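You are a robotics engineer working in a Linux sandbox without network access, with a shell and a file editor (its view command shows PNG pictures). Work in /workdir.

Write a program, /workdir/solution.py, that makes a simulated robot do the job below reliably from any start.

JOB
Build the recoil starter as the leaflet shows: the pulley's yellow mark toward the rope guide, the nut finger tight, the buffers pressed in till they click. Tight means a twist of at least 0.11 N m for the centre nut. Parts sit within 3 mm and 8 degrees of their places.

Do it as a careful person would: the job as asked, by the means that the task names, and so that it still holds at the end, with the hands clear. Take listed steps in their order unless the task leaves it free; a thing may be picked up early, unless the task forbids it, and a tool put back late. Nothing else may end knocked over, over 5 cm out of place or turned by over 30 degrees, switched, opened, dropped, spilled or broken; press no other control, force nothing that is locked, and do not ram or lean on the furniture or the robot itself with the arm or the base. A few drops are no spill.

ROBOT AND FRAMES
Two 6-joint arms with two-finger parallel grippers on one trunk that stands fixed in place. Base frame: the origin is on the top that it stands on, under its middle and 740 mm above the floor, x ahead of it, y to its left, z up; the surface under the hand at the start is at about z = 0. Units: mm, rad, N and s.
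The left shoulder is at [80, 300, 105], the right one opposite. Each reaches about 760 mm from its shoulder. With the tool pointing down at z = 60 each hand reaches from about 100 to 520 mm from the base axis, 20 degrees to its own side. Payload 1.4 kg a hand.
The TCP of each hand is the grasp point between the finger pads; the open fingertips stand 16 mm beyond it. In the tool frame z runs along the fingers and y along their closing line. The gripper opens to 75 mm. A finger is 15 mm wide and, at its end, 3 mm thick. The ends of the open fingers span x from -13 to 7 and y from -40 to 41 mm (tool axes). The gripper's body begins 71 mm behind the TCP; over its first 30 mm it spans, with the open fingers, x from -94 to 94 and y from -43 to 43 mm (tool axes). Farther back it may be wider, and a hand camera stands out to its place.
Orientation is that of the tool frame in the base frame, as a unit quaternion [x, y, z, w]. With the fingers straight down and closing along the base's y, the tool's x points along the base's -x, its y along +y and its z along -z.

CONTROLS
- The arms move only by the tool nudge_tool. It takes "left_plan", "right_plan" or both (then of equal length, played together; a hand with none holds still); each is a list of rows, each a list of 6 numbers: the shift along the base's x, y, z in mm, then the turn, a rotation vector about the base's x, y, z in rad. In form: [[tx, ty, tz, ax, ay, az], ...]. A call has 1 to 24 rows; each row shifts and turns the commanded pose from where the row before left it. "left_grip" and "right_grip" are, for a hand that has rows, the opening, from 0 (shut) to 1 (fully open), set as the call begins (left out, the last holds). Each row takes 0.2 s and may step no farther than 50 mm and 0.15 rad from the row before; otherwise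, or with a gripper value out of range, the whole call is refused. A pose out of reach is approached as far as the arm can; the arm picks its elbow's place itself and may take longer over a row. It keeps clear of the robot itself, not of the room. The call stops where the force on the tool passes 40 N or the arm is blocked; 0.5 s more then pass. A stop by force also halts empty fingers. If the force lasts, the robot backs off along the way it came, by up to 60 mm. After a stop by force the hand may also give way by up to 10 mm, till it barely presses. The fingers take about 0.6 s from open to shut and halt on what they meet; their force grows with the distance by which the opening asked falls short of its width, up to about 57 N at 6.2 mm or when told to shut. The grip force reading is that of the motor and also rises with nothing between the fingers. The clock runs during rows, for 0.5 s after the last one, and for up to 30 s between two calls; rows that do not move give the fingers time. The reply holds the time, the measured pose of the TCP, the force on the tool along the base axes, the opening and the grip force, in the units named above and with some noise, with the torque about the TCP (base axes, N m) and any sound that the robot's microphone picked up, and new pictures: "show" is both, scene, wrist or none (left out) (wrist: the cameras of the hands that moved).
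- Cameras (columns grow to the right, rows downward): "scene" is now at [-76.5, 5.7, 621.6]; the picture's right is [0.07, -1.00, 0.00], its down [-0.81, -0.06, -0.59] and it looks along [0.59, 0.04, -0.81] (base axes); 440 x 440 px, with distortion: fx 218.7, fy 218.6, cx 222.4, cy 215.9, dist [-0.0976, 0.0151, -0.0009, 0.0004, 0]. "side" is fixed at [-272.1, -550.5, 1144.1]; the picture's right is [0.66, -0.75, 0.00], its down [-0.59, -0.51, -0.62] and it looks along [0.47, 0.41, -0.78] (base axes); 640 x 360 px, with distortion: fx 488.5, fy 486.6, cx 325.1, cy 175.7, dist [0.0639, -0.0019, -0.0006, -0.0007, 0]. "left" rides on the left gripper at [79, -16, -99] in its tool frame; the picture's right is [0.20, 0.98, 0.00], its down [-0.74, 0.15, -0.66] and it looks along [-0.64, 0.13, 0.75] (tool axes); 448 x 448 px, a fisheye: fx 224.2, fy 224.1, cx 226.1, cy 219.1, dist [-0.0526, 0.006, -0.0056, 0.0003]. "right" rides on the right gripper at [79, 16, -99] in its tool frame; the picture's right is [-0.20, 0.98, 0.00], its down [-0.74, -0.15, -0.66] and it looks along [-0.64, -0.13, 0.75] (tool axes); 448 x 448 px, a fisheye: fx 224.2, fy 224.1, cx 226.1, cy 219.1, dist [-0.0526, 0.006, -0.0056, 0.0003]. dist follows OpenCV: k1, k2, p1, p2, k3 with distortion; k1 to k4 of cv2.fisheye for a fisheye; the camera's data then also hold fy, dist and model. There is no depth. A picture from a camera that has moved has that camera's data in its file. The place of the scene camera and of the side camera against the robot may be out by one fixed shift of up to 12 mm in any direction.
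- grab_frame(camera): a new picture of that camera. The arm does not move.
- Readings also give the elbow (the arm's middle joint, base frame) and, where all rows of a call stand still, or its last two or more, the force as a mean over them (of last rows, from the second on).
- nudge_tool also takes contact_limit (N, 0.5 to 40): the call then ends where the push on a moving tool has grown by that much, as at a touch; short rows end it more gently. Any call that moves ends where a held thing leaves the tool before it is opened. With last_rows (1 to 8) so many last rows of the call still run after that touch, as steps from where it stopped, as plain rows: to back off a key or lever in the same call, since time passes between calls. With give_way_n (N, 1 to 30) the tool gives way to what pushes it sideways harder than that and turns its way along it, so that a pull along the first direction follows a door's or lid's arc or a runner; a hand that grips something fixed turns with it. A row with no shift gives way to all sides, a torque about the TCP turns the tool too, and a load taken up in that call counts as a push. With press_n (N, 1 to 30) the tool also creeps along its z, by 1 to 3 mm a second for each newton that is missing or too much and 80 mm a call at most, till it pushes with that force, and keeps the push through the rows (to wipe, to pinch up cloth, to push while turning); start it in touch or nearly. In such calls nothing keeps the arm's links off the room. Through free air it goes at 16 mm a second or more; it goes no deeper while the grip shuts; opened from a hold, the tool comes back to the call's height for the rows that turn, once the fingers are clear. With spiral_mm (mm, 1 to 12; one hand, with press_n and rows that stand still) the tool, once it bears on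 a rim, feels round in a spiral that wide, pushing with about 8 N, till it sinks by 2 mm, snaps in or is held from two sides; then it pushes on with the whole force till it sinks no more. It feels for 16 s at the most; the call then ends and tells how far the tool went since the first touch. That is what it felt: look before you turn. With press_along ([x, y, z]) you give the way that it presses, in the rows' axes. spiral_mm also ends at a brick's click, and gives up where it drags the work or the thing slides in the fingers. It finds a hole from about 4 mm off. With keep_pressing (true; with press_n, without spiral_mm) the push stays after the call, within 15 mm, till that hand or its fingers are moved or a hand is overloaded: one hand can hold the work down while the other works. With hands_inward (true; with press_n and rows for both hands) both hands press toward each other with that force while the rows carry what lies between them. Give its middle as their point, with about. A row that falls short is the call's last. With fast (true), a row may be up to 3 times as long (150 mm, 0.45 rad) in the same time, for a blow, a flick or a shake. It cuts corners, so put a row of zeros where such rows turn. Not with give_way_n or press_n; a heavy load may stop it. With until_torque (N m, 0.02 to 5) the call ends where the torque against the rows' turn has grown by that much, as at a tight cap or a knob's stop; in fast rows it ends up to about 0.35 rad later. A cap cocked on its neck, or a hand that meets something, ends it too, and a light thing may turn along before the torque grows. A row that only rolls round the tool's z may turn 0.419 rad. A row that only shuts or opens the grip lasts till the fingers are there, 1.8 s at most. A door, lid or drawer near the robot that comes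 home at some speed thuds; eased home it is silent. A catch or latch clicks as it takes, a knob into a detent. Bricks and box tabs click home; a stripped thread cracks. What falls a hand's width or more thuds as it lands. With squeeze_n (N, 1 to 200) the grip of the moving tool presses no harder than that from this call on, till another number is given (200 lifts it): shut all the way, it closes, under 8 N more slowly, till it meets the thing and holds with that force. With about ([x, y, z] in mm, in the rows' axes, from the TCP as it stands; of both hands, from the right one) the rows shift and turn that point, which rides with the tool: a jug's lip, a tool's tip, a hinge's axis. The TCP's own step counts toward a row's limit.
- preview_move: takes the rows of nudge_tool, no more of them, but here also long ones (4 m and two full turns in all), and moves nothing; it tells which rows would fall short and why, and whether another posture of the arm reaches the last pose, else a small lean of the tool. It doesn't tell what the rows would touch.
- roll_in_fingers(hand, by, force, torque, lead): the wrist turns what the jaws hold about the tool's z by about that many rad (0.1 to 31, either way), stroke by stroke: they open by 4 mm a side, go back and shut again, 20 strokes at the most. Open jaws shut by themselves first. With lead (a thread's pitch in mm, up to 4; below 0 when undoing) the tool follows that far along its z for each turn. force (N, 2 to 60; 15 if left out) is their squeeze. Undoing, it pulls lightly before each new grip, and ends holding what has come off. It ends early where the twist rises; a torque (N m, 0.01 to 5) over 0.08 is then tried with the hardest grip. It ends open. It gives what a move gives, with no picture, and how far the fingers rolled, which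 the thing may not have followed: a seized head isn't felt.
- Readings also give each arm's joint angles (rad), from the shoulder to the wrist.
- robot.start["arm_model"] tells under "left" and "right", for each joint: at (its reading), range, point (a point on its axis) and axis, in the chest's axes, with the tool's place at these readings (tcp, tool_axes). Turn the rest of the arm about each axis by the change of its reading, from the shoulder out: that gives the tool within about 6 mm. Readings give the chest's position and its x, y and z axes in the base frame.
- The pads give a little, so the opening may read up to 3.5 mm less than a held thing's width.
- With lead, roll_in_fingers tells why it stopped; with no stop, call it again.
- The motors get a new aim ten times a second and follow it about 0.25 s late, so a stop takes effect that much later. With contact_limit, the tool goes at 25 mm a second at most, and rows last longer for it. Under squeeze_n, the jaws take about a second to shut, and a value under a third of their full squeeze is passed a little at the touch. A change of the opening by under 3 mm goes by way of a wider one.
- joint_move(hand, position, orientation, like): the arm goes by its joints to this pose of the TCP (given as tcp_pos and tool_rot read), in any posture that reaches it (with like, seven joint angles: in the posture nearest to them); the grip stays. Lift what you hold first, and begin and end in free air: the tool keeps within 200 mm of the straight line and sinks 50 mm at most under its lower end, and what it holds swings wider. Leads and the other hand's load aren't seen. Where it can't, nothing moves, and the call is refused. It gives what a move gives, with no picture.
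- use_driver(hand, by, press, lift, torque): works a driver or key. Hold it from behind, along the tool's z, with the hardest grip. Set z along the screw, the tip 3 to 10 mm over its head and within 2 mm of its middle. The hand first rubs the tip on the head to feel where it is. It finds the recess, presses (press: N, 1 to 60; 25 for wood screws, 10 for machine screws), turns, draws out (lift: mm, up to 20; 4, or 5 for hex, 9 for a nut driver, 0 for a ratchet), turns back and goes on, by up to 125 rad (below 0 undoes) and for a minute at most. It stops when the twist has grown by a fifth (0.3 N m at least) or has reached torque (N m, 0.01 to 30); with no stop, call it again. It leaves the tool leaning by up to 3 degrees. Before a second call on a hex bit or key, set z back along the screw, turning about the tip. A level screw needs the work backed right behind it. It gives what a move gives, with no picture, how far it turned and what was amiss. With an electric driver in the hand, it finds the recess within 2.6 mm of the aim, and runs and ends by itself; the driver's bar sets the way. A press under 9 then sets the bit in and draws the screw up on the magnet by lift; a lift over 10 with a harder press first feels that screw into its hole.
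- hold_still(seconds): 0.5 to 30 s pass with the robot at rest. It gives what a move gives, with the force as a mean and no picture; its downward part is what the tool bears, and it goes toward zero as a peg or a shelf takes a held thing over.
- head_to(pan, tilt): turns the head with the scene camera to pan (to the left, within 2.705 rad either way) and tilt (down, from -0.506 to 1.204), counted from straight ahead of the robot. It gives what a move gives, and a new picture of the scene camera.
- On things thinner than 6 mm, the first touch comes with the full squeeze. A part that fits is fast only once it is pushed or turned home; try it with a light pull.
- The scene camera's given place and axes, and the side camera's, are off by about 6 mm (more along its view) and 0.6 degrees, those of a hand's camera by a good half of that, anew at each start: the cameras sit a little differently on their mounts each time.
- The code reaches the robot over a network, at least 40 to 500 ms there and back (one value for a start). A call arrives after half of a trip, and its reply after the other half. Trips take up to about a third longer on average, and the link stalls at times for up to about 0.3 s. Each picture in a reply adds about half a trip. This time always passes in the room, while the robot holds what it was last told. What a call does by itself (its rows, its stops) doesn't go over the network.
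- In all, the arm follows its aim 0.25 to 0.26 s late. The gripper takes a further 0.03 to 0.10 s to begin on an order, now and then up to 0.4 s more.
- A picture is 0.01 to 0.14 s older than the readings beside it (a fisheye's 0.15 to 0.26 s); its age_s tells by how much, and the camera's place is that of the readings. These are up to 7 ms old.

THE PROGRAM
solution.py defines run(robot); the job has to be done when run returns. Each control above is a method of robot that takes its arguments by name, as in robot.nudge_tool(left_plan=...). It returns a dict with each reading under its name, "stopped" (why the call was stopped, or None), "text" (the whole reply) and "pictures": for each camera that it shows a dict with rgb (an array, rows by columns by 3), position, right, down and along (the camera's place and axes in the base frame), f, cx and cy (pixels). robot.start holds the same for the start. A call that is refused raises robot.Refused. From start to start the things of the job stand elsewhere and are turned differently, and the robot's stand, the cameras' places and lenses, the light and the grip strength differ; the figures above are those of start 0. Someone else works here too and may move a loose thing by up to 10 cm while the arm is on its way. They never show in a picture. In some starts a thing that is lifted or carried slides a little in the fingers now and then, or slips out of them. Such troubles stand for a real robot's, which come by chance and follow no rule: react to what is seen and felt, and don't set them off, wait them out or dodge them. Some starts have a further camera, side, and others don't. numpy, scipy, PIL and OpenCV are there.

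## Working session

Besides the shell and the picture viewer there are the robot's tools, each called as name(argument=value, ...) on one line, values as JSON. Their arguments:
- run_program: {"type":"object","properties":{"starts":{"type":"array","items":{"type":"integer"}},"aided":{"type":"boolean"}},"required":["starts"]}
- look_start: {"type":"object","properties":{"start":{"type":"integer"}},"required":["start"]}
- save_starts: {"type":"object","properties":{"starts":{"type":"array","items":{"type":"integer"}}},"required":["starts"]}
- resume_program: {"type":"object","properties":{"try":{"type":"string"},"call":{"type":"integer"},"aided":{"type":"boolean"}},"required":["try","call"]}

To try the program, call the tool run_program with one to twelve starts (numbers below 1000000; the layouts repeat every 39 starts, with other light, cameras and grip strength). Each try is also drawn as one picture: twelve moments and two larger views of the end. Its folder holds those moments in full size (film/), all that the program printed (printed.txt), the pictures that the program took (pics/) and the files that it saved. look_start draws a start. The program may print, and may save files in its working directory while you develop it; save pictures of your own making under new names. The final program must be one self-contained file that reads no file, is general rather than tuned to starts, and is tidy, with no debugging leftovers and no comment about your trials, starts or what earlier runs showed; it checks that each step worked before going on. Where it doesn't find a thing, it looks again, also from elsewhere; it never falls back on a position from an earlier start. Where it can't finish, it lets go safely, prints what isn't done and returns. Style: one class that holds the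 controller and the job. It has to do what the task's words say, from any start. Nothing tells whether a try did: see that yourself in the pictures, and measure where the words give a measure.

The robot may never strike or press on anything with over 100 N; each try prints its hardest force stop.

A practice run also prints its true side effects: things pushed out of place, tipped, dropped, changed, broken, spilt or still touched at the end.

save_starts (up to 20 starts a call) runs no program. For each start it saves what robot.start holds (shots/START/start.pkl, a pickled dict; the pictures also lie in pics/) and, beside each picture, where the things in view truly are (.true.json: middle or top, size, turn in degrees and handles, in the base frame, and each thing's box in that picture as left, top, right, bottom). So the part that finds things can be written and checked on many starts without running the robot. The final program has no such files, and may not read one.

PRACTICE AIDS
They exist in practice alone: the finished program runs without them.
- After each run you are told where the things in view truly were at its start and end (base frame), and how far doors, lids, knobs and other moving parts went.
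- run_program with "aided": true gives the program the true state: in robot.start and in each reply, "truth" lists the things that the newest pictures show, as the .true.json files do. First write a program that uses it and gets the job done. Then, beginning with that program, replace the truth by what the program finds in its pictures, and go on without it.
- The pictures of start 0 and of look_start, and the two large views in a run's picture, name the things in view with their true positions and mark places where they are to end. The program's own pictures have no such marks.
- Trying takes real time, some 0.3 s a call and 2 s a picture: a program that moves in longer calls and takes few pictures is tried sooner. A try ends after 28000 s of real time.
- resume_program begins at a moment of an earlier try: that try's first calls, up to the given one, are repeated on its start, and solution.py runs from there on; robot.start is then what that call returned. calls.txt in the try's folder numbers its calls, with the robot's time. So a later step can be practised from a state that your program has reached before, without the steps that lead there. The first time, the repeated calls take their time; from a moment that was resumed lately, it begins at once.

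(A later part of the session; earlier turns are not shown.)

```bash
cd /workdir; cat > tools/calls.py <<'E'
import sys
d,lo,hi=sys.argv[1],int(sys.argv[2]),int(sys.argv[3])
L=[l.split() for l in open(f'/workdir/runs/{d}/calls.txt')]; prev=0; out=''
for l in L:
    n,t,c=int(l[0]),float(l[1]),l[3]
    if lo<=n<=hi: out+=('\n' if c=='preview_move' and not out.rstrip('0123456789. ').endswith('p') else '')+'%d%s%.1f '%(n,{'preview_move':'p','nudge_tool':'n','grab_frame':'G'}.get(c,'?'),t-prev)
    prev=t
print(out)
E
./py tools/calls.py 052_start343 805 1010; ./py tools/calls.py 052_start339 565 835; ./py tools/calls.py 052_start339 1400 1430
```

```text
805n1.1 806n1.0 807G0.2 
808p0.2 809n5.5 810n1.7 811n1.1 812G0.1 813n7.6 
814p0.2 815p0.2 816p0.1 817n3.6 818n1.0 819G0.2 820n1.5 821n1.3 822n1.2 823n1.8 824n1.5 
825p0.2 826n4.6 827n1.1 828G0.1 829n1.4 830n1.0 831n1.1 832n1.0 833n1.0 834n1.1 835n1.2 836n1.3 837n1.0 838n1.0 839n1.5 840n1.4 
841p0.4 842n5.0 
843p0.2 844n5.5 845n1.2 846n1.1 847G0.1 
848p0.4 849n5.5 850n1.4 851n1.1 852G0.1 
853p10.0 854n2.7 855n1.0 856G0.2 857n1.5 858n1.2 859n1.1 860n1.2 861n2.0 862n1.5 863n1.4 864n1.3 865n1.4 
866p0.2 867n1.2 868n1.0 869G0.1 
870p0.5 871n3.7 872n1.0 873G0.1 
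874p0.5 875n3.7 876n1.0 877G0.1 
878p21.6 879n5.1 880n1.0 881G0.1 882n1.8 883n1.1 884n1.2 885n2.0 886n1.5 887n1.4 888n1.3 889n1.4 
890p0.1 891n1.9 892n1.0 893G0.1 
894p0.5 895n2.6 896n1.1 897G0.1 
898p0.4 899n5.5 900n4.4 901n1.1 902G0.1 
903p15.6 904n1.8 905n1.1 906G0.1 
907p0.5 908n3.8 909n1.0 910G0.2 
911p0.5 912n3.4 913n1.1 914G0.1 915n25.7 
916p0.3 917p0.2 918p0.5 919n5.5 920n1.4 921n1.0 922G0.1 923n1.8 924n1.2 925n1.0 926n1.2 927n1.2 928n1.4 
929p0.2 930n2.9 931n1.6 932n1.0 933G0.2 
934p0.7 935n4.8 936n1.1 937G0.1 938n5.1 
939p0.3 940p0.2 941p0.5 942n4.2 943n1.0 944G0.1 945n1.9 946n1.5 947n1.4 948n1.2 949n1.7 
950p0.1 951n2.9 952n1.5 953n1.1 954G0.2 
955p0.6 956n4.4 957n1.0 958G0.2 
959p0.5 960n3.7 961n1.0 962G0.1 
963p19.0 964n1.6 965n1.1 966G0.1 
967p0.3 968n3.7 969n1.0 970G0.2 
971p0.3 972n3.7 973n1.0 974G0.1 
975p15.5 976n1.8 977n1.0 978G0.2 
979p0.5 980n2.6 981n1.1 982G0.1 
983p0.5 984n5.4 985n1.3 986n1.0 987G0.1 
988p19.9 989n2.2 990n1.1 991G0.1 
992p0.5 993n4.3 994n1.0 995G0.2 
996p0.4 997n3.9 998n1.0 999G0.2 1000n33.8 
1001p0.2 1002p0.1 1003n4.9 1004n1.4 1005n1.5 1006n2.8 1007n1.4 
1008p0.4 1009n4.0 1010n1.0 
565n1.9 566n1.4 567G0.5 568n2.1 569n1.4 570n1.3 571n1.4 572n1.5 573n1.4 574n1.9 575n1.6 576n1.4 577n1.3 578n1.6 579n1.5 580n1.6 581n2.0 582n1.1 583n2.1 584n2.3 585n1.8 
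586p0.4 587n4.2 588n1.4 589G0.4 
590p0.9 591n5.8 592n1.7 593n1.4 594G0.5 
595p0.9 596n2.7 597n1.4 598G0.4 
599p1.0 600n3.9 601n1.4 602G0.5 
603p0.9 604n5.8 605n1.9 606n1.4 607G0.4 
608p4.3 609n2.4 610n1.3 611G0.5 
612p0.9 613n4.2 614n1.3 615G0.5 
616p0.9 617n4.2 618n1.4 619G0.4 
620p9.0 621n5.5 622n2.4 
623p0.5 624p0.5 625p2.4 626p0.5 627n5.8 628n2.4 629n1.3 630G0.5 631n2.2 632n1.7 633n1.6 634n1.5 635n2.0 
636p0.5 637n5.8 638n1.1 
639p0.5 640n5.6 641n1.3 642G0.5 
643p0.9 644n5.8 645n1.8 646n1.3 647G0.5 
648p0.9 649n2.4 650n1.3 651G0.5 
652p0.9 653n4.4 654n1.3 655G0.5 
656p0.9 657n2.9 658n1.4 659G0.5 
660p4.7 661n5.0 
662p0.5 663p0.5 664p2.2 665p0.6 666p0.5 667n5.7 668n2.6 669n1.3 670G0.5 671n2.0 672n1.6 673n1.5 674n1.4 675n1.6 676n1.7 
677p0.5 678n5.8 679n4.1 
680p0.5 681n5.8 682n1.3 683n1.4 684G0.4 
685p1.0 686n5.7 687n1.8 688n1.3 689G0.5 
690p0.9 691n1.8 692n1.3 693G0.5 
694p1.0 695n4.7 696n1.4 697G0.4 
698p5.3 699p0.6 700p0.4 701n2.6 702n1.3 703G0.5 
704p0.8 705n4.1 706n1.4 707G0.4 
708p5.1 709p0.6 710p0.4 711n2.6 712n1.4 713G0.4 714n2.1 715n1.5 716n1.4 717n1.6 718n2.2 719n2.5 
720p0.8 721n5.3 722n1.8 723n1.6 724n1.3 725n1.6 726n1.3 727n1.8 728n1.8 
729p0.4 730n4.0 731n1.3 732G0.5 
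733p0.7 734n5.8 735n1.8 736n1.3 737G0.5 
738p4.8 739n5.7 740n1.8 741n1.4 742G0.4 
743p0.9 744n4.8 745n1.4 746G0.4 747n8.5 
748p0.5 749p0.5 750p0.5 751n3.9 752n1.4 753G0.4 754n2.2 755n1.5 756n1.4 757n1.6 758n2.3 759n1.7 
760p1.6 761n4.6 762n1.9 763n1.6 764n1.3 765n1.6 766n1.4 767n1.7 768n1.8 
769p0.5 770n5.7 771n1.4 
772p0.5 773n5.8 774n4.9 775n1.4 776G0.4 
777p1.3 778n5.8 779n5.0 780n1.3 781G0.5 
782p10.8 783n5.6 
784p0.4 785n3.8 786n1.4 787G0.4 
788p0.8 789n5.8 790n2.0 791n1.3 792G0.5 
793p4.9 794p0.5 795p0.5 796n2.8 797n1.4 798G0.4 799n1.9 800n1.5 801n1.6 802n2.1 803n1.8 
804p0.5 805n5.2 806n1.3 807G0.5 808n2.3 809n1.4 810n1.5 811n1.6 812n1.5 813n1.6 814n1.5 815n1.4 816n1.4 817n1.5 818n1.4 819n1.3 820n1.5 821n1.4 822n1.3 823n1.4 824n1.3 825n1.4 826n1.4 827n1.3 828n1.4 829n1.5 830n1.8 831n1.7 
832p0.5 833n2.8 834n1.4 835G0.4 

1400p0.9 1401n5.8 1402n1.7 1403n1.4 1404G0.5 
1405p11.5 1406n2.1 1407n1.4 1408G0.4 1409n2.1 1410n1.5 1411n1.6 1412n1.9 1413n4.0 1414n1.6 1415n4.1 1416n2.4 1417n4.2 1418n1.5 1419n4.2 1420n2.3 1421n4.2 1422n1.6 1423n4.1 1424n2.4 1425n4.1 1426n1.6 1427n4.2 1428n2.1 1429n4.2 1430n1.6 
```

```bash
cd /workdir; sed -n 1,275p src/m_control.py
```

```text
# ---------------------------------------------------------------- the robot and the job

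TRAVEL_HEIGHT, HOVER = 135.0, 25.0
SQUEEZE, TIGHT, INCH = 35, 0.2, 4 * DEG
ARM_SCATTER = spread(0.55, 0.55, 0.55, 0.13, 0.13, 0.13)
TRANSFER = 3.0
ROUTES = [(-50, 140, 600, 0), (75, 140, 600, 0), *itertools.product((TRAVEL_HEIGHT, 175), [140], (600, 340, 240, 150), [0]),
          *itertools.product([160], [140], (600, 340, 220), [0.5]), *itertools.product((75, 150), [0], (600, 170), (0, 0.7))]
ROLLS = (-0.9, 0.9), (-1.8, 0, 1.8), (-1.4, 0.4, 1.4)
FEELERS = [(0.0, 0.0)] + [(r * np.cos(a), r * np.sin(a)) for r in (1.3, 2.6) for a in np.array([0, 2, 4, 1, 3, 5]) * np.pi / 3]


class Trouble(Exception):
    """A step has not worked."""


class NoWay(Trouble):
    """A move cannot be made; nothing has moved."""


class Lost(Trouble):
    """A part is not to be found."""


class StarterBuilder:
    def __init__(self, robot):
        self.robot, self.reply = robot, robot.start
        self.error = {hand: USUAL_ERROR for hand in HANDS}
        self.sightings = {hand: [] for hand in HANDS}
        self.bias = {hand: np.zeros(3) for hand in HANDS}
        self.mount = dict(MOUNT)
        self.command = {hand: self.reading(hand) for hand in HANDS}
        self.housing = self.held = self.working = self.clue = None
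        self.hands, self.handled, self.laid = [], set(), {}
        self.clicked, self.may_dig, self.troubles = False, True, 0
        self.clutter, self.failures, self.hints, self.suspects, self.doubts = [], [], [], [], []
        self.leaflet = [shift(x) @ LEAFLET for x in (-70, -35, 0, 35, 70)]
        self.things = [SimpleNamespace(kind=kind, pose=None, score=0.0, fresh=False, fitted=False)
                       for kind in KIND for _ in range(KIND[kind].count)]

    # ------------------------------------------------------------ moving

    def reading(self, hand):
        pose = shift(*(self.reply[hand + "_tcp_pos"] - self.bias[hand]))
        pose[:3, :3] = Rotation.from_quat(self.reply[hand + "_tool_rot"]).as_matrix()
        return pose

    def tool(self, hand):
        return self.to_world(hand, self.reading(hand))

    def to_world(self, hand, pose):
        return true_tool(hand, backward(hand, pose), self.error[hand])

    def joints(self, hand, pose):
        return true_joints(hand, pose, self.error[hand])

    def to_read(self, hand, pose):
        q = self.joints(hand, tipped(hand, pose, self.error[hand]))
        if leeway(q) < 0:
            raise NoWay("a pose is out of reach")
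        return forward(hand, q)

    def gap(self, hand):
        return self.reply[hand + "_finger_gap"]

    def send(self, hand, path, gap=None, stride=40.0, rest=1, **options):
        """Commands the poses (as the motors read them) one after the other. Gives why it stopped, if it did."""
        rows = []
        for pose in path:
            step = step_between(self.command[hand], pose)
            count = int(max(np.linalg.norm(step[:3]) / stride, np.linalg.norm(step[3:]) / 0.145)) + 1
            rows += [(step / count).tolist()] * count
            self.command[hand] = pose
        rows += [[0.0] * 6] * rest
        if gap is not None:
            options[hand + "_grip"] = float(np.clip(gap / FULL_GAP, 0, 1))
        for first in range(0, len(rows), 24):
            self.reply = self.robot.nudge_tool(**{hand + "_plan": rows[first:first + 24]}, **options)
            self.clicked |= "heard: snap" in self.reply["text"]
            if self.reply["stopped"]:
                self.command[hand] = self.reading(hand)
                break
        if self.held and self.gap(self.held.hand) < max(self.held.gap - 4, 0.4 * self.held.gap):
            self.held.gap, self.clue = 0.0, carry(self.tool(self.held.hand), TIP * Z)
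            raise Trouble(f"the {self.held.part.kind} has slipped")
        return self.reply["stopped"]

    def move(self, hand, pose, **options):
        return self.send(hand, [self.to_read(hand, pose)], **options)

    def lag(self, hand, pose):
        """The step from the tool to that pose, reckoned at the held part or else at the fingertips."""
        focus = self.held.pose if self.held else shift(z=TIP)
        return step_between(self.tool(hand) @ focus, tipped(hand, pose, self.error[hand]) @ focus)

    def trim(self, hand, lag):
        """Makes the next commands allow for this lag. Small turns are left alone: the wrist sticks."""
        if np.linalg.norm(lag[3:]) > 0.022:
            self.command[hand] = self.reading(hand)
        else:
            self.command[hand] = shift(*-lag[:3] * (0.7 + 0.3 * ramp(abs(lag[:3]), 1, 3))) @ self.command[hand]

    def descend(self, hand, goal, heights, tolerance):
        """Comes down through free air to these heights over the goal. Never turning back, the joints lag steadily."""
        pushed = 0.0
        for height in [*heights, *heights[-1:] * 4]:
            self.move(hand, shift(z=height) @ goal, stride=6)
            lag = self.lag(hand, shift(z=height) @ goal)
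            if lag[2] < (-2.5 if pushed > 7 else -20):
                raise Trouble("something is in the hand's way")
            if height == heights[-1]:
                if np.linalg.norm(lag[:2]) < tolerance and lag[2] > -1:
                    return
                lag[2] *= lag[2] < -1
                pushed -= lag[2]
            self.trim(hand, lag)

    def lower(self, hand, goal, deepest):
        """Goes down toward the goal, always aiming a little below the tool, till it is held up. Gives its height over the goal."""
        height, stalls = -self.lag(hand, goal)[2], 0
        while stalls < 2 and height > deepest:
            aim = height - (9 if stalls else min(6, height - deepest + 2))
            self.move(hand, shift(z=aim) @ goal, stride=4)
            lag = self.lag(hand, goal)
            DEBUG('   lower', aim, -lag / UNITS, self.reply[hand + '_wrist_force'], self.reply['stopped'])
            stalls, height = (stalls + 1) * (height + lag[2] < 1.2), -lag[2]
            if not stalls:
                self.trim(hand, lag * [0.6, 0.6, 0, 0, 0, 0])
        return height

    def set_gap(self, hand, gap, **options):
        self.send(hand, [], gap, rest=3, **options)

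    def room(self, hand, without=()):
        """What the hand has to keep clear of."""
        things = [(BULK["bench"], np.eye(4)), (BULK["pole"], np.eye(4))]
        things += [(BULK["arm base"], shift(*arm_base(h)[:2] + self.error[h][10:12])) for h in HANDS] + self.clutter
        if hand and self.working != OTHER[hand]:
            things.append(([box(110, 70, -280, TIP)], self.tool(OTHER[hand])))
        if self.housing is not None:
            things.append((BULK["housing"] + BULK["surroundings"], self.housing))
            things += [(BULK["leaflet"], self.housing @ pose) for pose in self.leaflet]
        return room_of(things + [(BULK[t.kind], t.pose) for t in self.things if t.pose is not None
                                 and not any(t is other for other in without)])

    def change_to(self, hand):
        if self.working == OTHER[hand]:
            self.park(self.working)
        self.working = hand

    def travel(self, hand, goal, gap=None):
        """Takes the hand up, over everything on the bench and down to the goal."""
        self.change_to(hand)
        late = gap and gap > self.gap(hand) and clearances(self.room(hand), hand_balls(round(gap)), self.tool(hand)).min() < 6
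        for _ in range(3):
            path = self.clear_route(hand, goal, self.gap(hand) if late or not gap else gap)
            stopped = self.send(hand, [self.to_read(hand, pose) for pose in path[:0:-2][::-1]], None if late else gap)
            if not stopped or extent(self.tool(hand), path[-1]) < 20:
                break
            if "left the tool" not in stopped:
                raise Trouble("the hand was " + stopped)
        if late:
            self.set_gap(hand, gap)
        self.trim(hand, self.lag(hand, goal))

    def allowed(self, hand, path, onward):
        """Whether the robot would go along the path and onward without stopping short of its own body."""
        poses = [self.command[hand]] + [self.to_read(hand, pose) for pose in (*path[:0:-(len(path) // 22 + 1)][::-1], *onward)]
        rows = [step_between(a, b).tolist() for a, b in zip(poses, poses[1:])]
        answer = self.robot.preview_move(**{hand + "_plan": rows})["text"]
        if "would meet" in answer and "no clear posture" in answer:
            raise NoWay("the arm would meet the robot")
        return "would meet" not in answer

    def clear_route(self, hand, goal, gap, onward=()):
        """The lowest of the routes that keep the hand and its load well clear, or else the clearest."""
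        room, balls, narrow = self.room(hand), hand_balls(round(gap)), []
        if self.held:
            room = self.room(hand, [self.held.part])
            load = carry(self.held.pose, BODY[self.held.part.kind].corners[::3])
            balls = np.vstack([balls, np.c_[load, np.zeros(len(load))]])
        for shape in ROUTES:
            path = route(hand, self.tool(hand), tipped(hand, goal, self.error[hand]), *shape, self.error[hand])
            clear = np.array([clearances(room, balls, pose) for pose in path])
            gone = np.r_[0, np.cumsum([extent(a, b, 0) for a, b in zip(path, path[1:])])][:, None]
            wanted = np.minimum(np.minimum(clear[0] + 0.3 * gone, clear[-1] + 0.3 * (gone[-1] - gone)) - 2, 16)
            spare = (clear - wanted).min()
            if spare >= 0:
                if self.allowed(hand, path, onward):
                    return path
            elif (clear > np.minimum(wanted - 2, 2)).all():
                narrow.append((spare, path))
        for _, path in sorted(narrow, key=lambda pair: -pair[0]):
            if self.allowed(hand, path, onward):
                return path
        raise NoWay("there is no clear way")

    def passable(self, hand, gap, *poses):
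        """Whether the hand can come down to the first pose and go on to the others, with some room to spare."""
        self.change_to(hand)
        if abs(self.gap(hand) - gap) > 12:
            self.set_gap(hand, gap)
        try:
            inward = shift(*4 * unit((arm_base(hand) - poses[0][:3, 3])[:2]), -2)
            self.clear_route(hand, shift(z=HOVER) @ poses[0], gap, [inward @ pose for pose in poses])
        except NoWay:
            DEBUG('   vetoed', hand, poses[0][:3, 3], posture_of(hand, poses[0])[3:] / DEG, sys.exc_info()[1])
            self.failures.append((hand, poses[0], 100, 5 * DEG))
            return False
        return True

    def try_travel(self, hand, goal):
        try:
            self.travel(hand, goal, FULL_GAP)
        except Trouble:
            DEBUG('   no travel', hand, goal[:3, 3], sys.exc_info()[1])
            return False
        return True

    def park(self, hand, bearing=0.75):
        self.working = None
        self.travel(hand, within_reach(hand, [bearing * SIDE[hand], 185, 160, 0.3, 0, 0], 0.08, self.error[hand]))
        self.working = None

    def viewpoint(self, hand, point, distance, pitch=0.0, lean=0.0, roll=0.0):
        """A pose within reach, as near as may be to one that has the point that far ahead of the fingers."""
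        bearing = heading(point - arm_base(hand))
        for _ in range(4):
            axes = posture(hand, bearing, 0, 0, pitch, lean, roll)[:3, :3]
            wrist = point - axes @ (WRIST_TO_TCP + distance * Z) - arm_base(hand)
            bearing = heading(wrist)
        aim = [bearing, np.hypot(*wrist[:2]), point[2] - distance * axes[2, 2], pitch, lean, roll]
        return within_reach(hand, aim, 0.08, self.error[hand])

    # ------------------------------------------------------------ looking and calibrating

    def camera(self, hand, q, error=None):
        return true_tool(hand, q, self.error[hand] if error is None else error) @ self.mount[hand]

    def place_view(self, view):
        """Gives the view its place in the world, and what the hand itself hides in it."""
        view.pose = self.camera(view.hand, view.q)
        view.tool = view.pose @ inverse(self.mount[view.hand])
        view.blockers = [(FINGER[side], view.tool @ shift(y=side * view.gap / 2)) for side in (-1, 1)]
        return view

    def snapshot(self, hand, pause=6):
        self.send(hand, [], rest=pause)
        view = make_view(self.robot.grab_frame(camera=hand)["pictures"][hand])
        read = view.pose @ inverse(MOUNT[hand])
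        self.bias[hand] += 0.3 * np.clip(self.reading(hand)[:3, 3] - read[:3, 3], -1, 1)
        view.hand, view.q, view.gap = hand, backward(hand, read), self.gap(hand)
        return balanced(self.place_view(view))

    def look(self, hand):
        """A new picture from the hand's camera. Where it shows the housing, it corrects the arm's model too.

        Its drift is the small displacement of the housing that the model leaves in this posture.
        """
        for pause in (2, 10):
            view = self.snapshot(hand, pause)
            load = [(BODY[self.held.part.kind], view.tool @ self.held.pose)] if self.held else []
            others = load + [(body, pose) for body, pose in self.others()[1:] if body.radius > 20]
            found = housing_near(view, self.housing, others)
            if found.score < 0.27 or extent(found.pose, self.housing) < 12:
                break
        view.drift = np.eye(4)
        if self.note_housing(view, found):
            found = fit(HOUSING, self.housing, [view], ARM_SCATTER, (4, 3, 2, 1.5), others)
            view.drift = found.pose @ inverse(self.housing)
            if self.fitted("pulley") and extent(view.pose, self.housing, 0) < 270:
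                self.follow_pulley(view, load)
        return view

    def pawls_on(self, thing):
```

```bash
cd /workdir; sed -n 276,540p src/m_control.py; cat src/g_grasps.py; cat mains/full.py
```

```text
        return [t for t in self.things if (t.kind, thing.kind) == ("pawl", "pulley") and t.pose is not None
                and extent(t.pose, thing.pose, 0) < 36 and not (self.held and t is self.held.part)]

    def move_with_pawls(self, thing, pose):
        for pawl in self.pawls_on(thing):
            pawl.pose = pose @ inverse(thing.pose) @ pawl.pose
        thing.pose = pose

    def follow_pulley(self, view, load):
        """The pulley turns freely on its shaft: notes how it stands now, with the pawls that are on it."""
        pulley = self.fitted("pulley")[0]
        pawls = self.pawls_on(pulley)
        others = load + self.others(pulley, *pawls) + [(BODY["pawl"], t.pose) for t in pawls]
        expected = view.drift @ pulley.pose
        marked = by_its_mark("pulley", expected, [view], others)
        if abs(step_between(expected, marked)[5]) > 8 * DEG:
            expected = marked
        found = max((fit(BODY["pulley"], expected @ turn(angle * DEG * Z), [view], spread(0.7, 0.7, 0.15, 0.1, 0.1, 4),
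                         others=others, anchor=expected) for angle in (0, -7, 7)), key=lambda f: f.score)
        if found.score > POOR_FIT:
            self.move_with_pawls(pulley, levelled(inverse(view.drift) @ found.pose, pulley.pose[2, 3]))
        DEBUG('  pulley', found.score, step_between(self.housing, pulley.pose) / UNITS, 'sd', np.linalg.inv(found.information + spread(.5, .5, .3, .1, .1, 40))[5, 5] ** .5 / DEG, TRUE(self, 'pulley'))

    def note_housing(self, view, found):
        DEBUG('  housing', view.hand, *([found.score, found.count, step_between(self.housing, found.pose) / UNITS] if found else []))
        if not found or found.score < 0.27 or found.count < 80:
            return False
        self.sightings[view.hand].append(sighting(view, found))
        self.adjust_arm(view.hand)
        self.place_view(view)
        return True

    def adjust_arm(self, hand):
        """Fits the arm's errors, and with the first arm the housing's place too, to its sightings of the housing."""
        sightings = self.sightings[hand]
        del sightings[14:-10]
        weights = [np.linalg.cholesky(np.linalg.inv(2 * doubt + np.linalg.inv(ARM_SCATTER))).T for _, _, doubt in sightings]

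        def unpacked(x):
            slide = x[-3:] * [200, 200, 1] * (not self.hands)
            return USUAL_ERROR + x[:-3] * ERROR_SIZE, stepped(self.housing, np.insert(slide, 2, np.zeros(3)))

        def misfit(x):
            error, housing = unpacked(x)
            return np.concatenate([x] + [weight @ step_between(self.camera(hand, q, error) @ seen, housing)
                                         for weight, (q, seen, _) in zip(weights, sightings)])

        first = np.r_[(self.error[hand] - USUAL_ERROR) / ERROR_SIZE, 0, 0, 0]
        self.error[hand], self.housing = unpacked(robust_solution(misfit, first))

    def find_mount(self, hand, views):
        """Finds how the camera sits on the hand, from where its pictures show the open fingers."""
        view = SimpleNamespace(**vars(views[0]))
        view.rgb = np.uint8(np.percentile([v.rgb for v in views], 85, axis=0))
        view.pose, view.blockers = MOUNT[hand], []
        found = max((fit(OPEN_JAWS, shift(*depth * MOUNT[hand][:3, 2]), [view], spread(5, 5, 5, 0.1, 0.1, 0.1),
                         (20, 14, 10, 6, 4, 3, 2, 1.5)) for depth in (-12, -6, 0, 6, 12)), key=lambda f: f.score)
        DEBUG('mount', hand, found.score, step_between(np.eye(4), found.pose) / UNITS)
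        self.mount[hand] = inverse(found.pose) @ MOUNT[hand]

    def find_housing(self):
        """Finds the housing with the head's camera, then with the nearer hand's."""
        picture = self.robot.start["pictures"]["scene"]
        for pan in (0.0, 0.7, -0.7, None):
            for point in red_patches(make_view(picture)):
                hand = "left" if point[1] > 0 else "right"
                self.try_travel(hand, self.viewpoint(hand, point, 150, 0.3, 0, pan or 0))
                view = self.snapshot(hand)
                found = housing_in(view, point)
                if found and found.score > 0.27:
                    self.housing = levelled(found.pose, 0)
                    self.note_housing(view, found)
                    return hand
            if pan is not None:
                picture = self.robot.head_to(pan=pan, tilt=0.95)["pictures"]["scene"]
        raise Trouble("the housing is nowhere to be seen")

    def calibrate(self, hand):
        """Finds an arm's errors from pictures of the housing, taken with the wrist at many angles."""
        views, middle = [], carry(self.housing, FLOOR * Z)
        for distance, *angles in ((150, 15, 0, 0), (135, 15, 0, 80), (125, 10, 0, -90), (125, 35, 0, 0),
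                                  (125, 12, 22, -20), (125, 12, -22, 20), (105, 0, 0, 100)):
            if self.try_travel(hand, self.viewpoint(hand, middle, distance, *np.array(angles) * DEG)):
                views.append(self.snapshot(hand))
                self.note_housing(views[-1], housing_near(views[-1], self.housing))
        if len(self.sightings[hand]) < 3:
            raise Trouble("the housing cannot be made out")
        self.find_mount(hand, views)
        self.adjust_arm(hand)
        for _ in range(3):
            views = [self.place_view(view) for view in views]
            if not self.hands:
                self.housing = max((self.housing @ quarter for quarter in QUARTERS),
                                   key=lambda pose: sum(notch_evidence(view, pose) for view in views))
            fits = [housing_near(view, self.housing) for view in views]
            self.sightings[hand] = [sighting(view, found) for view, found in zip(views, fits) if found.score > 0.27]
            self.adjust_arm(hand)
        DEBUG('calibrated', hand, np.array([f.score for f in fits]), np.array([extent(f.pose, self.housing) for f in fits]), (self.error[hand] - USUAL_ERROR)[:13] / ERROR_UNIT[:13])
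        self.hands.append(hand)
        return views

    def survey(self, hand, earlier, count, height):
        """Pictures of the arm's side of the bench, from where they add most to the earlier ones."""
        points = carry(self.housing, grid(*WORK_AREA * 0.88, 22.0, 5.0).reshape(-1, 3))
        near, far = (apart(points, arm_base(h)) for h in (hand, OTHER[hand]))
        points = points[(55 < near) & (near < np.minimum(far + 40 + 300 * (OTHER[hand] not in self.hands), 700))]

        def sharpness(view):
            ray = view.pose[:3, 3] - points
            scale = view.focal[0] * np.sqrt(ray[:, 2] / np.linalg.norm(ray, axis=1) ** 3)
            return 0.85 * ramp(scale, 0.3, 0.8) * visible(view, points, [(HOUSING, self.housing)])

        options, chosen, views = [], [], []
        for bearing, reach, roll in itertools.product(np.arange(-1.5, 1.6, 0.25), (140, 220, 310, 400), (-1.9, 0, 1.9)):
            pose = within_reach(hand, [bearing, reach, height, 0.15, 0, roll], 0.08, self.error[hand])
            if clearances(self.room(hand), hand_balls(FULL_GAP), pose).min() > 30:
                view = make_view(self.robot.start["pictures"][hand])
                view.hand, view.q, view.gap = hand, self.joints(hand, pose), FULL_GAP
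                options.append(((roll, bearing * roll), pose, sharpness(self.place_view(view))))
        need = np.prod([np.ones(len(points))] + [1 - sharpness(view) for view in earlier], axis=0)
        for _ in range(min(count, len(options))):
            chosen.append(options.pop(np.argmax([need @ option[2] for option in options])))
            need = need * (1 - chosen[-1][2])
        for _, pose, _ in sorted(chosen, key=lambda option: option[0]):
            if self.try_travel(hand, pose):
                views.append(self.look(hand))
        return views

    def find_leaflet(self, views):
        """Narrows down where the leaflet may stand."""
        foot = carry(self.housing @ LEAFLET, np.c_[np.linspace(-270, 270, 9), np.full(9, 30), np.zeros(9)])
        views = sorted(views, key=lambda view: -visible(view, foot).sum())[:6]
        found = max((fit(SHEET, self.housing @ pose, views, spread(30, 30, 2, 1, 1, 4), (20, 15, 10, 7, 5, 3, 2))
                     for pose in self.leaflet), key=lambda f: f.score)
        DEBUG('leaflet', found.score, step_between(LEAFLET, inverse(self.housing) @ found.pose) / UNITS)
        if found.score > GOOD_FIT:
            self.leaflet = [inverse(self.housing) @ found.pose]

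    def find_clutter(self, views):
        """Notes tall things that are not of the kit: places well above the bench where no picture shows its wood."""
        points = carry(self.housing, grid(*WORK_AREA * 1.2, 6.0, 42.0))
        seen, wood = np.zeros((2, *points.shape[:2]))
        for view in views:
            ray = view.pose[:3, 3] - points
            shown = visible(view, points.reshape(-1, 3)).reshape(seen.shape) & (np.linalg.norm(ray, axis=-1) < 3 * ray[..., 2])
            seen += shown
            wood += shown * (likeness(colours_at(view, points)[0], "black") < 0.3)
        known = distances(self.room(None), points.reshape(-1, 3)).min(0).reshape(seen.shape) < 22
        for patch in patches(ndimage.binary_opening((seen > 1) & (wood < 0.2 * seen), iterations=2)):
            middle, sides, angle = cv2.minAreaRect(np.float32(points[patch][:, :2]))
            DEBUG('clutter', np.array(middle), np.array(sides), known[patch].mean())
            if max(sides) < 140 and known[patch].mean() < 0.2:
                self.clutter.append(([box(*np.array(sides) / 2 + 5, 0, 66)], shift(*middle) @ turn(angle * DEG * Z)))

    def floors(self, kind=None):
        """The flat things on which a thing of that kind may lie."""
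        return [(BULK["housing"][:2], self.housing)] + [
            (FLOORS[t.kind], t.pose) for t in self.things
            if t.kind in FLOORS and kind not in FLAT_THINGS and t.pose is not None and (t.fitted or t.kind in FLAT_THINGS)]

    def screens(self, boards=True):
        """The large things that can hide a part, as (body, pose)."""
        found = [(COLUMN, shift(*foot[:2])) for foot in FEET]
        found += [(BODY[t.kind], t.pose) for t in self.loose("parts board") + self.loose("shim board") if boards]
        return found + self.others() + [(SHEET, self.housing @ self.leaflet[len(self.leaflet) // 2])]

    def suspect(self, kind, point):
        """Whether what looks like such a part at that point has twice failed to let itself be gripped."""
        return sum(other == kind and apart(spot, point) < 12 for other, spot in self.suspects) > 1

    def credible(self, kind, point, wanted):
        """Whether a loose thing of that kind may be at the point. One that isn't wanted now can't have gone far."""
        def nearest(things):
            return min((apart(middle_of(kind, t.pose), point) for t in things), default=np.inf)

        at_foot = min(apart(foot, point) for foot in FEET) < (30 if BODY[kind].colour in ("green", "blue", "brass") else 60)
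        if (nearest(self.fitted(kind)) < 12 or self.suspect(kind, point) or at_foot
                or distances(room_of([(BULK["surroundings"], self.housing)]), point[None]).min() < 0):
            return False
        if self.in_housing(shift(*point)):
            return kind == wanted and kind in self.handled
        return kind == wanted or len(self.loose(kind) + self.fitted(kind)) < KIND[kind].count or nearest(self.loose(kind)) < 130

    def recheck(self, thing, views, screens, wanted):
        """What new pictures make of a known thing. If they miss it, it is in doubt; only a wanted one is given up."""
        find = SimpleNamespace(kind=thing.kind, pose=thing.pose, score=thing.score, merit=0.0, fresh=False)
        chosen = best_views(views, thing.kind, top_of(thing.kind, thing.pose), screens)
        if chosen:
            again = refit(thing.kind, thing.pose, chosen, screens, thing.kind == wanted)
            if again.score > (POOR_FIT if thing.kind != wanted else GOOD_FIT * (0.45 if self.on_shaft(thing.pose) else 0.9)):
                find.pose, find.score, find.merit, find.fresh = again.pose, again.score, again.merit, True
            else:
                find.score = POOR_FIT * (thing.kind != wanted)
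        return [find] if find.score and not self.suspect(find.kind, middle_of(find.kind, find.pose)) else []

    def seek(self, kind, places, views, screens, wanted):
        """The things of a kind that the pictures show at likely places. Uncertain ones are kept as hints."""
        finds = []
        for spot, yaw, answer in [place for place in places if self.credible(kind, place[0] + Z, wanted)][:KIND[kind].count + 4]:
            chosen = best_views(views, kind, spot + 6 * Z, screens)
            found = chosen and match(kind, spot, yaw, chosen, screens, self.floors(kind), kind == wanted)
            DEBUG('   cand', kind, spot, found and found.score)
            if not found or found.score < GOOD_FIT:
                self.hints.append(SimpleNamespace(kind=kind, spot=spot, score=answer + (found.score if found else 0.1)))
            elif self.credible(kind, middle_of(kind, found.pose), wanted):
                finds.append(SimpleNamespace(kind=kind, pose=found.pose, score=found.score, merit=found.merit, fresh=True))
        return finds

    def seek_astray(self, kind, near, span, views, screens):
        """The part, if the pictures show it leaning or hanging near that point."""
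        found = len(views) > 1 and not BODY[kind].shiny and astray(kind, near, span, views, screens, self.room(None, self.loose(kind)))
        DEBUG('  astray', kind, *([found.score, middle_of(kind, found.pose), tilt_of(found.pose) / DEG] if found else []))
        if not found or not self.credible(kind, middle_of(kind, found.pose), kind):
            return []
        if found.score < GOOD_FIT * (0.85 if kind == "retainer" and self.in_housing(found.pose) else 1.45):
            return []
        return [SimpleNamespace(kind=kind, pose=found.pose, score=0.8 * found.score, merit=0.8 * found.merit, fresh=True)]

    def take_stock(self, views, wanted=None, near=None, span=20.0):
        """Checks the loose things against new pictures, and seeks in them the wanted kind and what is missing."""
        points = carry(self.housing, grid(*WORK_AREA, CELL))
        behind = carry(inverse(self.screens()[-1][1]), points)
        free = (abs(behind[..., 0]) > 225) | (behind[..., 2] > 4)
        for kinds in (FLAT_THINGS, [kind for kind in KIND if kind not in FLAT_THINGS]):
            loose = [t for t in self.things if t.kind in kinds and not t.fitted]
            screens = self.screens(kinds is not FLAT_THINGS)
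            if kinds is not FLAT_THINGS:
                points[..., 2] = ground(points, self.floors())
            finds = [find for t in loose if t.pose is not None for find in self.recheck(t, views, screens, wanted)]
            sought = [kind for kind in kinds if kind == wanted
                      or sum(f.kind == kind and f.score > GOOD_FIT for f in finds) < sum(t.kind == kind for t in loose)]
            rgb = mosaic(views, points + 7 * Z, screens) if sought else None
            for kind in sought:
                places = [(points[cell], yaw + heading(self.housing[:, 0]), answer)
                          for cell, yaw, answer in likely_places(kind, rgb, free)]
                if kind == wanted and near is not None and BODY[kind].radius < 20 and not self.in_housing(shift(*near)):
                    places = [(np.r_[near[:2], ground(near, self.floors())], 0.0, 0.0)] + [
                        place for place in places if apart(place[0], near) > 2.5]
                finds += self.seek(kind, places, views, screens, wanted)
            sure = [f for f in finds if f.kind == wanted and f.fresh and f.score > GOOD_FIT * (1 if self.on_shaft(f.pose) else 1.4)]
            if wanted in kinds and near is not None and all(apart(middle_of(wanted, f.pose), near) > span + 25 for f in sure):
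                finds += self.seek_astray(wanted, near, span, views, screens)
            self.assign(loose, finds)
        for thing in (t for t in self.loose("cassette") if t.fresh):
            chosen = best_views(views, thing.kind, top_of(thing.kind, thing.pose), screens)
            thing.pose = by_its_mark(thing.kind, thing.pose, chosen, screens)

    def assign(self, things, finds):
        """Gives each thing the best find of its kind that is left, first one that is where it was laid. The rest are hints."""
        def rank(find):
            return find.score + 0.4 * (find.kind in self.laid and apart(middle_of(find.kind, find.pose), self.laid[find.kind]) < 12)

        finds = [a for a in finds if not any(a.kind == b.kind and a.merit < b.merit and overlap(a, b) for b in finds)]
        for thing in things:
            thing.pose = None
        for find in sorted(finds, key=rank, reverse=True):
            thing = next((t for t in things if t.kind == find.kind and t.pose is None), None)
            if thing and not any(t.pose is not None and overlap(find, t) for t in things):
                vars(thing).update(vars(find))
            else:
                self.hints.append(SimpleNamespace(kind=find.kind, spot=middle_of(find.kind, find.pose), score=1 + find.score))

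# ---------------------------------------------------------------- grasps, and ways from one place to another

STEEPEST = 36 * DEG
POLE_BEARING = heading(-arm_base("right"))


def grasps(centre, width, reach, pitches, spins=(0,), frame=np.eye(4)):
    """Ways to hold a part round a centre, with the fingertips reaching that far past it."""
    found = []
    for spin, pitch in itertools.product(np.array(spins) * DEG, np.array(pitches) * DEG):
        depth = max(2.5, (reach - 5.5 * abs(np.sin(pitch))) / np.cos(pitch))
        pose = shift(*centre) @ frame @ turn(spin * Z) @ turn(-pitch * Y) @ DOWN @ shift(-0.7, 0, depth - TIP)
        found.append(SimpleNamespace(pose=pose, width=width, cost=pitch ** 2))
    return found


def symmetries(kind):
    """The turns that leave a part looking the same."""
    flips = [np.eye(4)] + [shift(z=2 * BODY[kind].middle[2]) @ UPSIDE_DOWN] * KIND[kind].reversible
    return np.array([turn(angle * Z) @ flip for flip in flips
                     for angle in np.linspace(0, 2 * np.pi, KIND[kind].order, endpoint=False)])


SLANTS, STEEP, FEW_SLANTS = (-24, -12, 0, 12, 24, 36), (-54, 54), (-36, -18, 0, 25, 44)
ALL_SLANTS = (*SLANTS, -35, 44)
GRASPS = {
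    "cassette": grasps((0, 0, 8), 52, 3.5, SLANTS, [*range(-40, 41, 20), *range(140, 221, 20)]),
    "disc": grasps((0, 0, 0.75), 52, 4.5, SLANTS),
    "pulley": grasps((0, 0, 19), 54, 5, SLANTS, range(0, 360, 20)),
    "pawl": grasps((-2.3, 11, 4), 8, 2.5, [0], (90, 270), inverse(PAWL_ON_BACK))
    + grasps((-1, 11.3, 4), 8, 2.5, (-15, 15), (90, 270), inverse(PAWL_ON_BACK))
    + grasps((-3, 10.7, 4), 8, 2.5, (-12, 12), (90, 270), inverse(PAWL_ON_BELLY))
    + grasps((-3.3, 5.8, 6), 24.5, 3.2, SLANTS[:5], (15.4, 195.4))
    + grasps((-3.3, 5.8, 6.5), 24.5, 6.7, (-38, -41, -45, 53, 57, 61), (17, 197))
    + grasps((0, 0, -6), 5.2, 4, (-36, 36) + STEEP, (-8.4, 171.6), UPSIDE_DOWN)
    + grasps((0, 0, -6), 5.2, 4, [0], range(-8, 350, 45), UPSIDE_DOWN),
    "bush": grasps((0, 0, 6), 19.4, 4, ALL_SLANTS) + grasps((0, 0, 5), 19.4, 6, STEEP)
    + grasps((0, 0, 9), 19.4, 5, (-90, -66, 66, 90)) + grasps((0, 5, 4.5), 9, 4, FEW_SLANTS, frame=inverse(ON_SIDE)),
    "retainer": grasps((0, 0, 8.5), 21, 4.5, ALL_SLANTS) + grasps((0, 0, 8), 21, 5, STEEP),
    "nut": grasps((0, 0, 8), 13.9, 5, ALL_SLANTS, [90]) + grasps((0, 0, 6.5), 16, 5.5, STEEP)
    + grasps((0, 0, 10), 16, 4, (-90, 90)) + grasps((-2, 0, 6), 12, 4, FEW_SLANTS, [90], inverse(ON_FLANK)),
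    "guide": grasps((0, 0, 13), 15, 5, ALL_SLANTS) + grasps((0, 0, 11), 20, 5, STEEP + FEW_SLANTS, [90])
    + grasps((0, 0, 11), 15, 6, STEEP),
    "baffle": [g for a in range(0, 90, 15)
               for g in grasps(carry(turn(a * DEG * Z), (0, 46.85, 10)), 4.1, 5.5, (*SLANTS[1:], 44), (a, a + 180))],
    "buffer": grasps((0, 0, 18), 19, 3.8, ALL_SLANTS) + grasps((0, 0, 16.5), 19, 6, (*STEEP, -90, 90))
    + grasps((0, 0, 14), 19, 5.5, (-36, 0, 36), frame=UPSIDE_DOWN),
}
PUSH_GAP = 6
PUSHERS = np.array([turn(spin * DEG * Z) @ turn(-pitch * DEG * Y) @ turn(lean * DEG * X) @ DOWN
                    for spin, pitch, lean in itertools.product(range(0, 360, 90), range(-45, 46, 15), range(-40, 41, 20))])


def eased(tools, steepest, pivot, lift):
    """Tool poses that lie too flat are raised: tipped about the pivot, and lifted by so much for each radian."""
    axis = tools[..., :3, 2]
    excess = np.clip(np.arccos(np.clip(-axis[..., 2], -1, 1)) - steepest, 0, 20 * DEG)
    tips = np.tile(np.eye(4), (*excess.shape, 1, 1))
    turns = unit(np.cross(axis, -Z)) * excess[..., None]
    tips[..., :3, :3] = Rotation.from_rotvec(turns.reshape(-1, 3)).as_matrix().reshape(*excess.shape, 3, 3)
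    tips[..., :3, 3] = pivot - tips[..., :3, :3] @ pivot + lift * excess[..., None] * Z
    return tips @ tools


def leaving(kind, role, pose, tools):
    """The tool poses from which a part, once let go, falls into its pose on the bench, on a ledge or in its seat."""
    if role == "bench":
        return eased(tools, STEEPEST, middle_of(kind, pose), 0.6 * BODY[kind].radius)
    return shift(z=KIND[kind].drop) @ tools


def strain(hand, tools, lift, error, margin=0.05):
    """How awkward the arm finds these tool poses and those a lift above them; infinite if out of reach."""
    q = np.array([true_joints(hand, shift(z=up) @ tools, error) for up in (0, lift)])
    over = np.maximum(q[..., 3] - PITCH_LIMIT, 0)
    q[..., 3] = np.minimum(q[..., 3], PITCH_LIMIT - 0.05)
    spare = leeway(q).min(0) * ((abs(q[0, ..., 0] - POLE_BEARING) > 0.3) | (q[0, ..., 2] > 2.45))
    reach = apart(tools[..., :3, 3] - tools[..., :3, :3] @ WRIST_TO_TCP, arm_base(hand))
    cost = 0.02 / np.maximum(spare, 0.02) + 0.5 * (1 + tools[..., 2, 2]) + 10 * over[0] + 4 * over[1] + 1.5 * ramp(reach, 140, 115)
    return np.where((spare > margin) & (over[0] < 0.21 - margin) & (over[1] < 0.33 - margin), cost, np.inf)


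def crowding(room, tool, width, leaving, slack=0.0):
    """How cramped a grasp is (infinite if the hand has no room), and the opening with which to come or go."""
    options, tool = [], shift(z=3.0 * (tool[2, 2] > -0.5)) @ tool
    for margin in (12, 8, 5, 1.5)[:3 + leaving]:
        balls = hand_balls(round(width + margin))
        clear = min(clearances(room, balls, shift(z=up) @ tool).min() for up in (1.5, 8, 18)) + slack
        closing = np.array([(0, side * (width + more) / 2, TIP - 2) for side in (-1, 1) for more in np.arange(1, margin, 2)])
        if not leaving and distances(room, carry(tool, closing)).min() < -0.8:
            clear = min(clear, 0)
        bulk = clearances(room, balls[balls[:, 2] < -20], tool).min() + slack
        cost = 3 / margin + 1 / min(clear, 4) + 2 / (bulk + 1) - 0.5 if clear > 0.3 and bulk > 1 else np.inf
        options.append((cost, width + max(margin, 4)))
        if clear > 4 or clear < -6:
            break
    return min(options)


def resemblance(tools, tool, angle):
    """From 0 to 1, how like that pose the others are: in about the same place, and turned by less than the angle."""
    near = np.linalg.norm(tools[..., :3, 3] - tool[:3, 3], axis=-1) < 4 + 40 * angle
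    return near * np.exp(((tools[..., :3, :3] * tool[:3, :3]).sum((-1, -2)) - 3) / angle ** 2)


def shoves(kind, pose, ahead):
    """Tool poses from which the fingertips can push a part along the bench in that direction."""
    corners, aside = carry(pose, BODY[kind].corners), np.cross(Z, ahead)
    tools = turn(heading(ahead) * Z) @ PUSHERS
    for tool in tools:
        tips = carry(tool, hand_balls(PUSH_GAP)[:, :3])
        tips = tips[tips[:, 2] < tips[:, 2].min() + np.ptp(corners[:, 2])]
        lowest = tips[tips[:, 2] < tips[:, 2].min() + 6].mean(0)
        tool[:3, 3] = (ahead * ((corners @ ahead).min() - (tips @ ahead).max() - 4) + aside * ((middle_of(kind, pose) - lowest) @ aside)
                       + Z * (corners[:, 2].min() + 2 - tips[:, 2].min()))
    return tools


def cheapest_chain(take, leave, goals):
    """The cheapest series of transfers (from, hold, to) from place 0 to a goal, given costs by place and hold."""
    cost, chains = np.r_[0, np.full(len(take) - 1, np.inf)], [[] for _ in take]
    for _ in range(4):
        holding = cost[:, None] + take
        reached, source = holding.min(0) + leave, holding.argmin(0)
        chains = [chains[source[hold]] + [(source[hold], hold, place)] if reached[place, hold] < cost[place] else chains[place]
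                  for place, hold in enumerate(reached.argmin(1))]
        cost = np.minimum(cost, reached.min(1))
    best = min(goals, key=lambda place: cost[place])
    return cost[best], chains[best]



def run(robot):
    R, b, resumed = begin(robot)
    if resumed: b.prepare = lambda: None
    try: b.run()
    except Exception: print(traceback.format_exc()[-700:]); DEBUG(traceback.format_exc())
    DEBUG('END', [(t.kind, t.fitted) for t in b.things if not t.fitted], 'cpu', time.process_time())
```

```bash
cd /workdir; grep -h -B7 'insert nut' runs/04[5-9]*/log.txt | grep -v 'housing\|pulley' | sed 's/array//g; s/  */ /g; s/ p[0-9]* t[0-9]*\]/]/' | grep 'insert\|in hand' | cut -c1-110 | head -70; ./py - <<'E'
import glob
# call pattern just before the first long run of nudges (the nut's strokes)
for d in sorted(glob.glob('runs/05[012]_*')):
    L=[l.split() for l in open(d+'/calls.txt')]; s=''.join({'preview_move':'p','nudge_tool':'n','grab_frame':'G'}.get(l[3],'?') for l in L)
    t=[float(l[1]) for l in L]; i=s.find('n'*45)
    if i<0: continue
    j=s.rfind('n'*8,0,i-1); a=s.rfind('G',0,j); b=j+8
    print(d[-3:],s[b:i].count('G'),' '.join('%.1f'%(t[k]-t[k-1]) for k in range(a+1,b)))
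E
```

```text
[c933] in hand 0.00 0 [0. 0. 0. 0. 0. 0.] gap 15.20
[c939] insert nut 0.00 0.00 3.78
[c944] insert nut 1.30 0.00 4.18
[c947] in hand 0.00 0 [0. 0. 0. 0. 0. 0.] gap 15.20
[c952] insert nut -0.65 1.13 4.03
[c960] insert nut -0.65 -1.13 -1.29
[c754] in hand 0.00 0 [0. 0. 0. 0. 0. 0.] gap 13.30
[c759] insert nut 0.00 0.00 0.58
[c692] in hand 0.00 0 [0. 0. 0. 0. 0. 0.] gap 13.30
[c700] insert nut 0.00 0.00 -3.16
[c629] in hand 0.00 0 [0. 0. 0. 0. 0. 0.] gap 12.80
[c636] insert nut 0.00 0.00 -0.95
[c628] in hand 0.00 0 [0. 0. 0. 0. 0. 0.] gap 13.40
[c634] insert nut 0.00 0.00 -2.48
[c908] in hand 0.00 0 [0. 0. 0. 0. 0. 0.] gap 14.90
[c913] insert nut 0.00 0.00 6.52
[c919] insert nut 1.30 0.00 6.22
[c922] in hand 0.00 0 [0. 0. 0. 0. 0. 0.] gap 14.80
[c931] insert nut -0.65 1.13 6.01
[c941] insert nut -0.65 -1.13 0.55
[c636] in hand 0.00 0 [0. 0. 0. 0. 0. 0.] gap 13.30
[c643] insert nut 0.00 0.00 -2.34
[c688] in hand 0.43 39 [ 0.07 0.02 0.03 -0.23 -0.4 0.05] gap 13.20
[c694] insert nut 0.00 0.00 -1.12
[c1380] in hand 0.00 0 [0. 0. 0. 0. 0. 0.] gap 13.50
[c1388] insert nut 0.00 0.00 -2.67
[c889] in hand 0.00 0 [0. 0. 0. 0. 0. 0.] gap 15.10
[c897] insert nut 0.00 0.00 0.19
[c717] in hand 0.00 0 [0. 0. 0. 0. 0. 0.] gap 13.40
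[c723] insert nut 0.00 0.00 -2.19
[c707] in hand 0.39 42 [ 0.48 -0.11 -0.24 -0.27 -12.95 -0.86] gap 13.30
[c714] insert nut 0.00 0.00 -0.47
[c765] in hand 0.00 0 [0. 0. 0. 0. 0. 0.] gap 13.20
[c773] insert nut 0.00 0.00 -2.33
[c742] in hand 0.00 0 [0. 0. 0. 0. 0. 0.] gap 15.00
[c748] insert nut 0.00 0.00 0.88
[c751] in hand 0.00 0 [0. 0. 0. 0. 0. 0.] gap 13.40
[c758] insert nut 0.00 0.00 -0.86
[c970] in hand 0.00 0 [0. 0. 0. 0. 0. 0.] gap 13.20
[c975] insert nut 0.00 0.00 -3.36
[c788] in hand 0.00 0 [0. 0. 0. 0. 0. 0.] gap 13.10
[c797] insert nut 0.00 0.00 -3.26
[c696] in hand 0.00 0 [0. 0. 0. 0. 0. 0.] gap 13.00
[c705] insert nut 0.00 0.00 3.83
[c712] insert nut 1.30 0.00 3.53
[c715] in hand 0.00 0 [0. 0. 0. 0. 0. 0.] gap 13.00
[c723] insert nut -0.65 1.13 3.92
[c729] insert nut -0.65 -1.13 -1.53
[c808] in hand 0.00 0 [0. 0. 0. 0. 0. 0.] gap 13.20
[c814] insert nut 0.00 0.00 4.20
[c823] insert nut 1.30 0.00 4.63
[c826] in hand 0.00 0 [0. 0. 0. 0. 0. 0.] gap 13.10
[c831] insert nut -0.65 1.13 4.27
[c840] insert nut -0.65 -1.13 4.41
[c843] in hand 0.00 0 [0. 0. 0. 0. 0. 0.] gap 13.10
[c849] insert nut 0.65 1.13 4.69
[c859] insert nut -1.30 0.00 4.60
[c862] in hand 0.00 0 [0. 0. 0. 0. 0. 0.] gap 13.10
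[c870] insert nut 0.65 -1.13 4.09
[c879] insert nut 2.60 0.00 4.06
[c882] in hand 0.00 0 [0. 0. 0. 0. 0. 0.] gap 13.10
[c890] insert nut -1.30 2.25 4.25
[c899] insert nut -1.30 -2.25 8.67
[c902] in hand 0.00 0 [0. 0. 0. 0. 0. 0.] gap 13.10
[c910] insert nut 1.30 2.25 9.78
[c916] insert nut -2.60 0.00 9.92
[c919] in hand 0.00 0 [0. 0. 0. 0. 0. 0.] gap 13.10
[c924] insert nut 1.30 -2.25 9.67
[c966] in hand 0.00 0 [0. 0. 0. 0. 0. 0.] gap 13.00
[c972] insert nut 0.00 0.00 -1.33
301 3 1.6 1.0 1.1 1.0 1.2 1.1 1.0 1.0 1.1 1.2 1.2 1.4 1.5
303 3 1.3 1.0 1.2 1.0 0.9 1.0 1.2 1.2 1.3 1.4
304 4 1.7 1.0 1.5 1.2 1.4 1.3 1.4 1.5
305 3 1.5 0.9 1.0 0.9 1.2 1.0 0.9 1.0 0.9 1.2 1.2 1.3 1.4
306 3 2.1 1.3 1.3 1.5 1.3 1.3 1.3 1.5 1.5 1.7 1.8
307 3 1.4 1.1 1.0 1.1 1.5 1.2 1.1 1.5 1.4
308 3 1.8 1.2 1.3 1.3 1.1 1.2 1.3 1.3 1.5 1.5
309 3 1.8 1.4 1.4 1.5 1.2 1.6 1.5 1.6 1.7
311 4 1.5 1.0 1.0 1.2 1.2 1.0 1.2 1.5 1.4
312 3 1.8 1.0 1.1 1.0 1.3 1.3 1.1 1.3 1.2 1.5 1.5
313 3 1.3 1.2 1.1 1.2 1.2 1.0 1.3 1.2 1.4 1.4
314 3 1.6 1.2 0.9 1.0 1.0 0.9 1.4 1.2 1.1 1.2 1.4 1.3
315 3 1.4 1.1 1.1 1.3 1.2 1.1 1.3 1.3 1.5 1.5
316 3 1.6 1.0 1.1 1.2 1.0 1.2 1.1 1.4 1.3
317 3 1.9 1.3 1.2 1.3 1.2 1.3 1.5 1.2 1.4 1.4 1.6 1.6
318 3 1.7 0.9 1.3 1.1 1.0 1.2 1.2 1.4 1.4
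319 3 1.5 1.2 1.4 1.3 1.2 1.4 1.3 1.6 1.6
320 3 1.7 1.1 1.3 1.2 1.1 1.2 1.4 1.4 1.3 1.4 1.6 1.7
321 3 1.9 1.3 1.5 1.5 1.2 1.5 1.5 1.6 1.7
322 3 1.5 1.1 1.3 1.3 1.1 1.1 1.4 1.4 1.5
323 5 2.1 1.2 1.2 1.3 1.2 1.2 1.4 1.5 1.2 1.4 1.4 1.7 1.6
339 5 2.0 1.4 1.4 1.3 1.4 1.5 1.4 1.3 1.4 1.6 1.5 1.8 1.7
340 3 1.4 1.0 1.1 1.2 0.9 1.2 1.1 1.4 1.4
341 3 1.8 1.3 1.3 1.5 1.5 1.4 1.3 1.7 1.7
342 3 1.9 1.1 1.2 1.2 1.2 1.4 1.1 1.1 1.2 1.4 1.4 1.5 1.6
344 3 1.6 1.1 1.0 1.3 1.1 1.1 1.0 1.3 1.3 1.5 1.4
345 3 1.6 1.2 1.0 1.0 1.0 1.0 1.2 1.3 1.0 1.2 1.2 1.4 1.4
346 3 1.6 1.2 1.6 1.4 1.5 1.4 1.6 1.7
347 3 1.6 1.1 1.1 1.3 1.3 1.0 1.3 1.3 1.5 1.5
348 3 1.9 1.3 1.2 1.3 1.3 1.5 1.5 1.3 1.5 1.5 1.7 1.7
349 3 1.3 1.0 1.0 1.3 1.0 1.0 1.0 1.3 1.2 1.4 1.4
350 3 1.7 1.1 1.1 1.3 1.3 1.1 1.3 1.4 1.4 1.5
```

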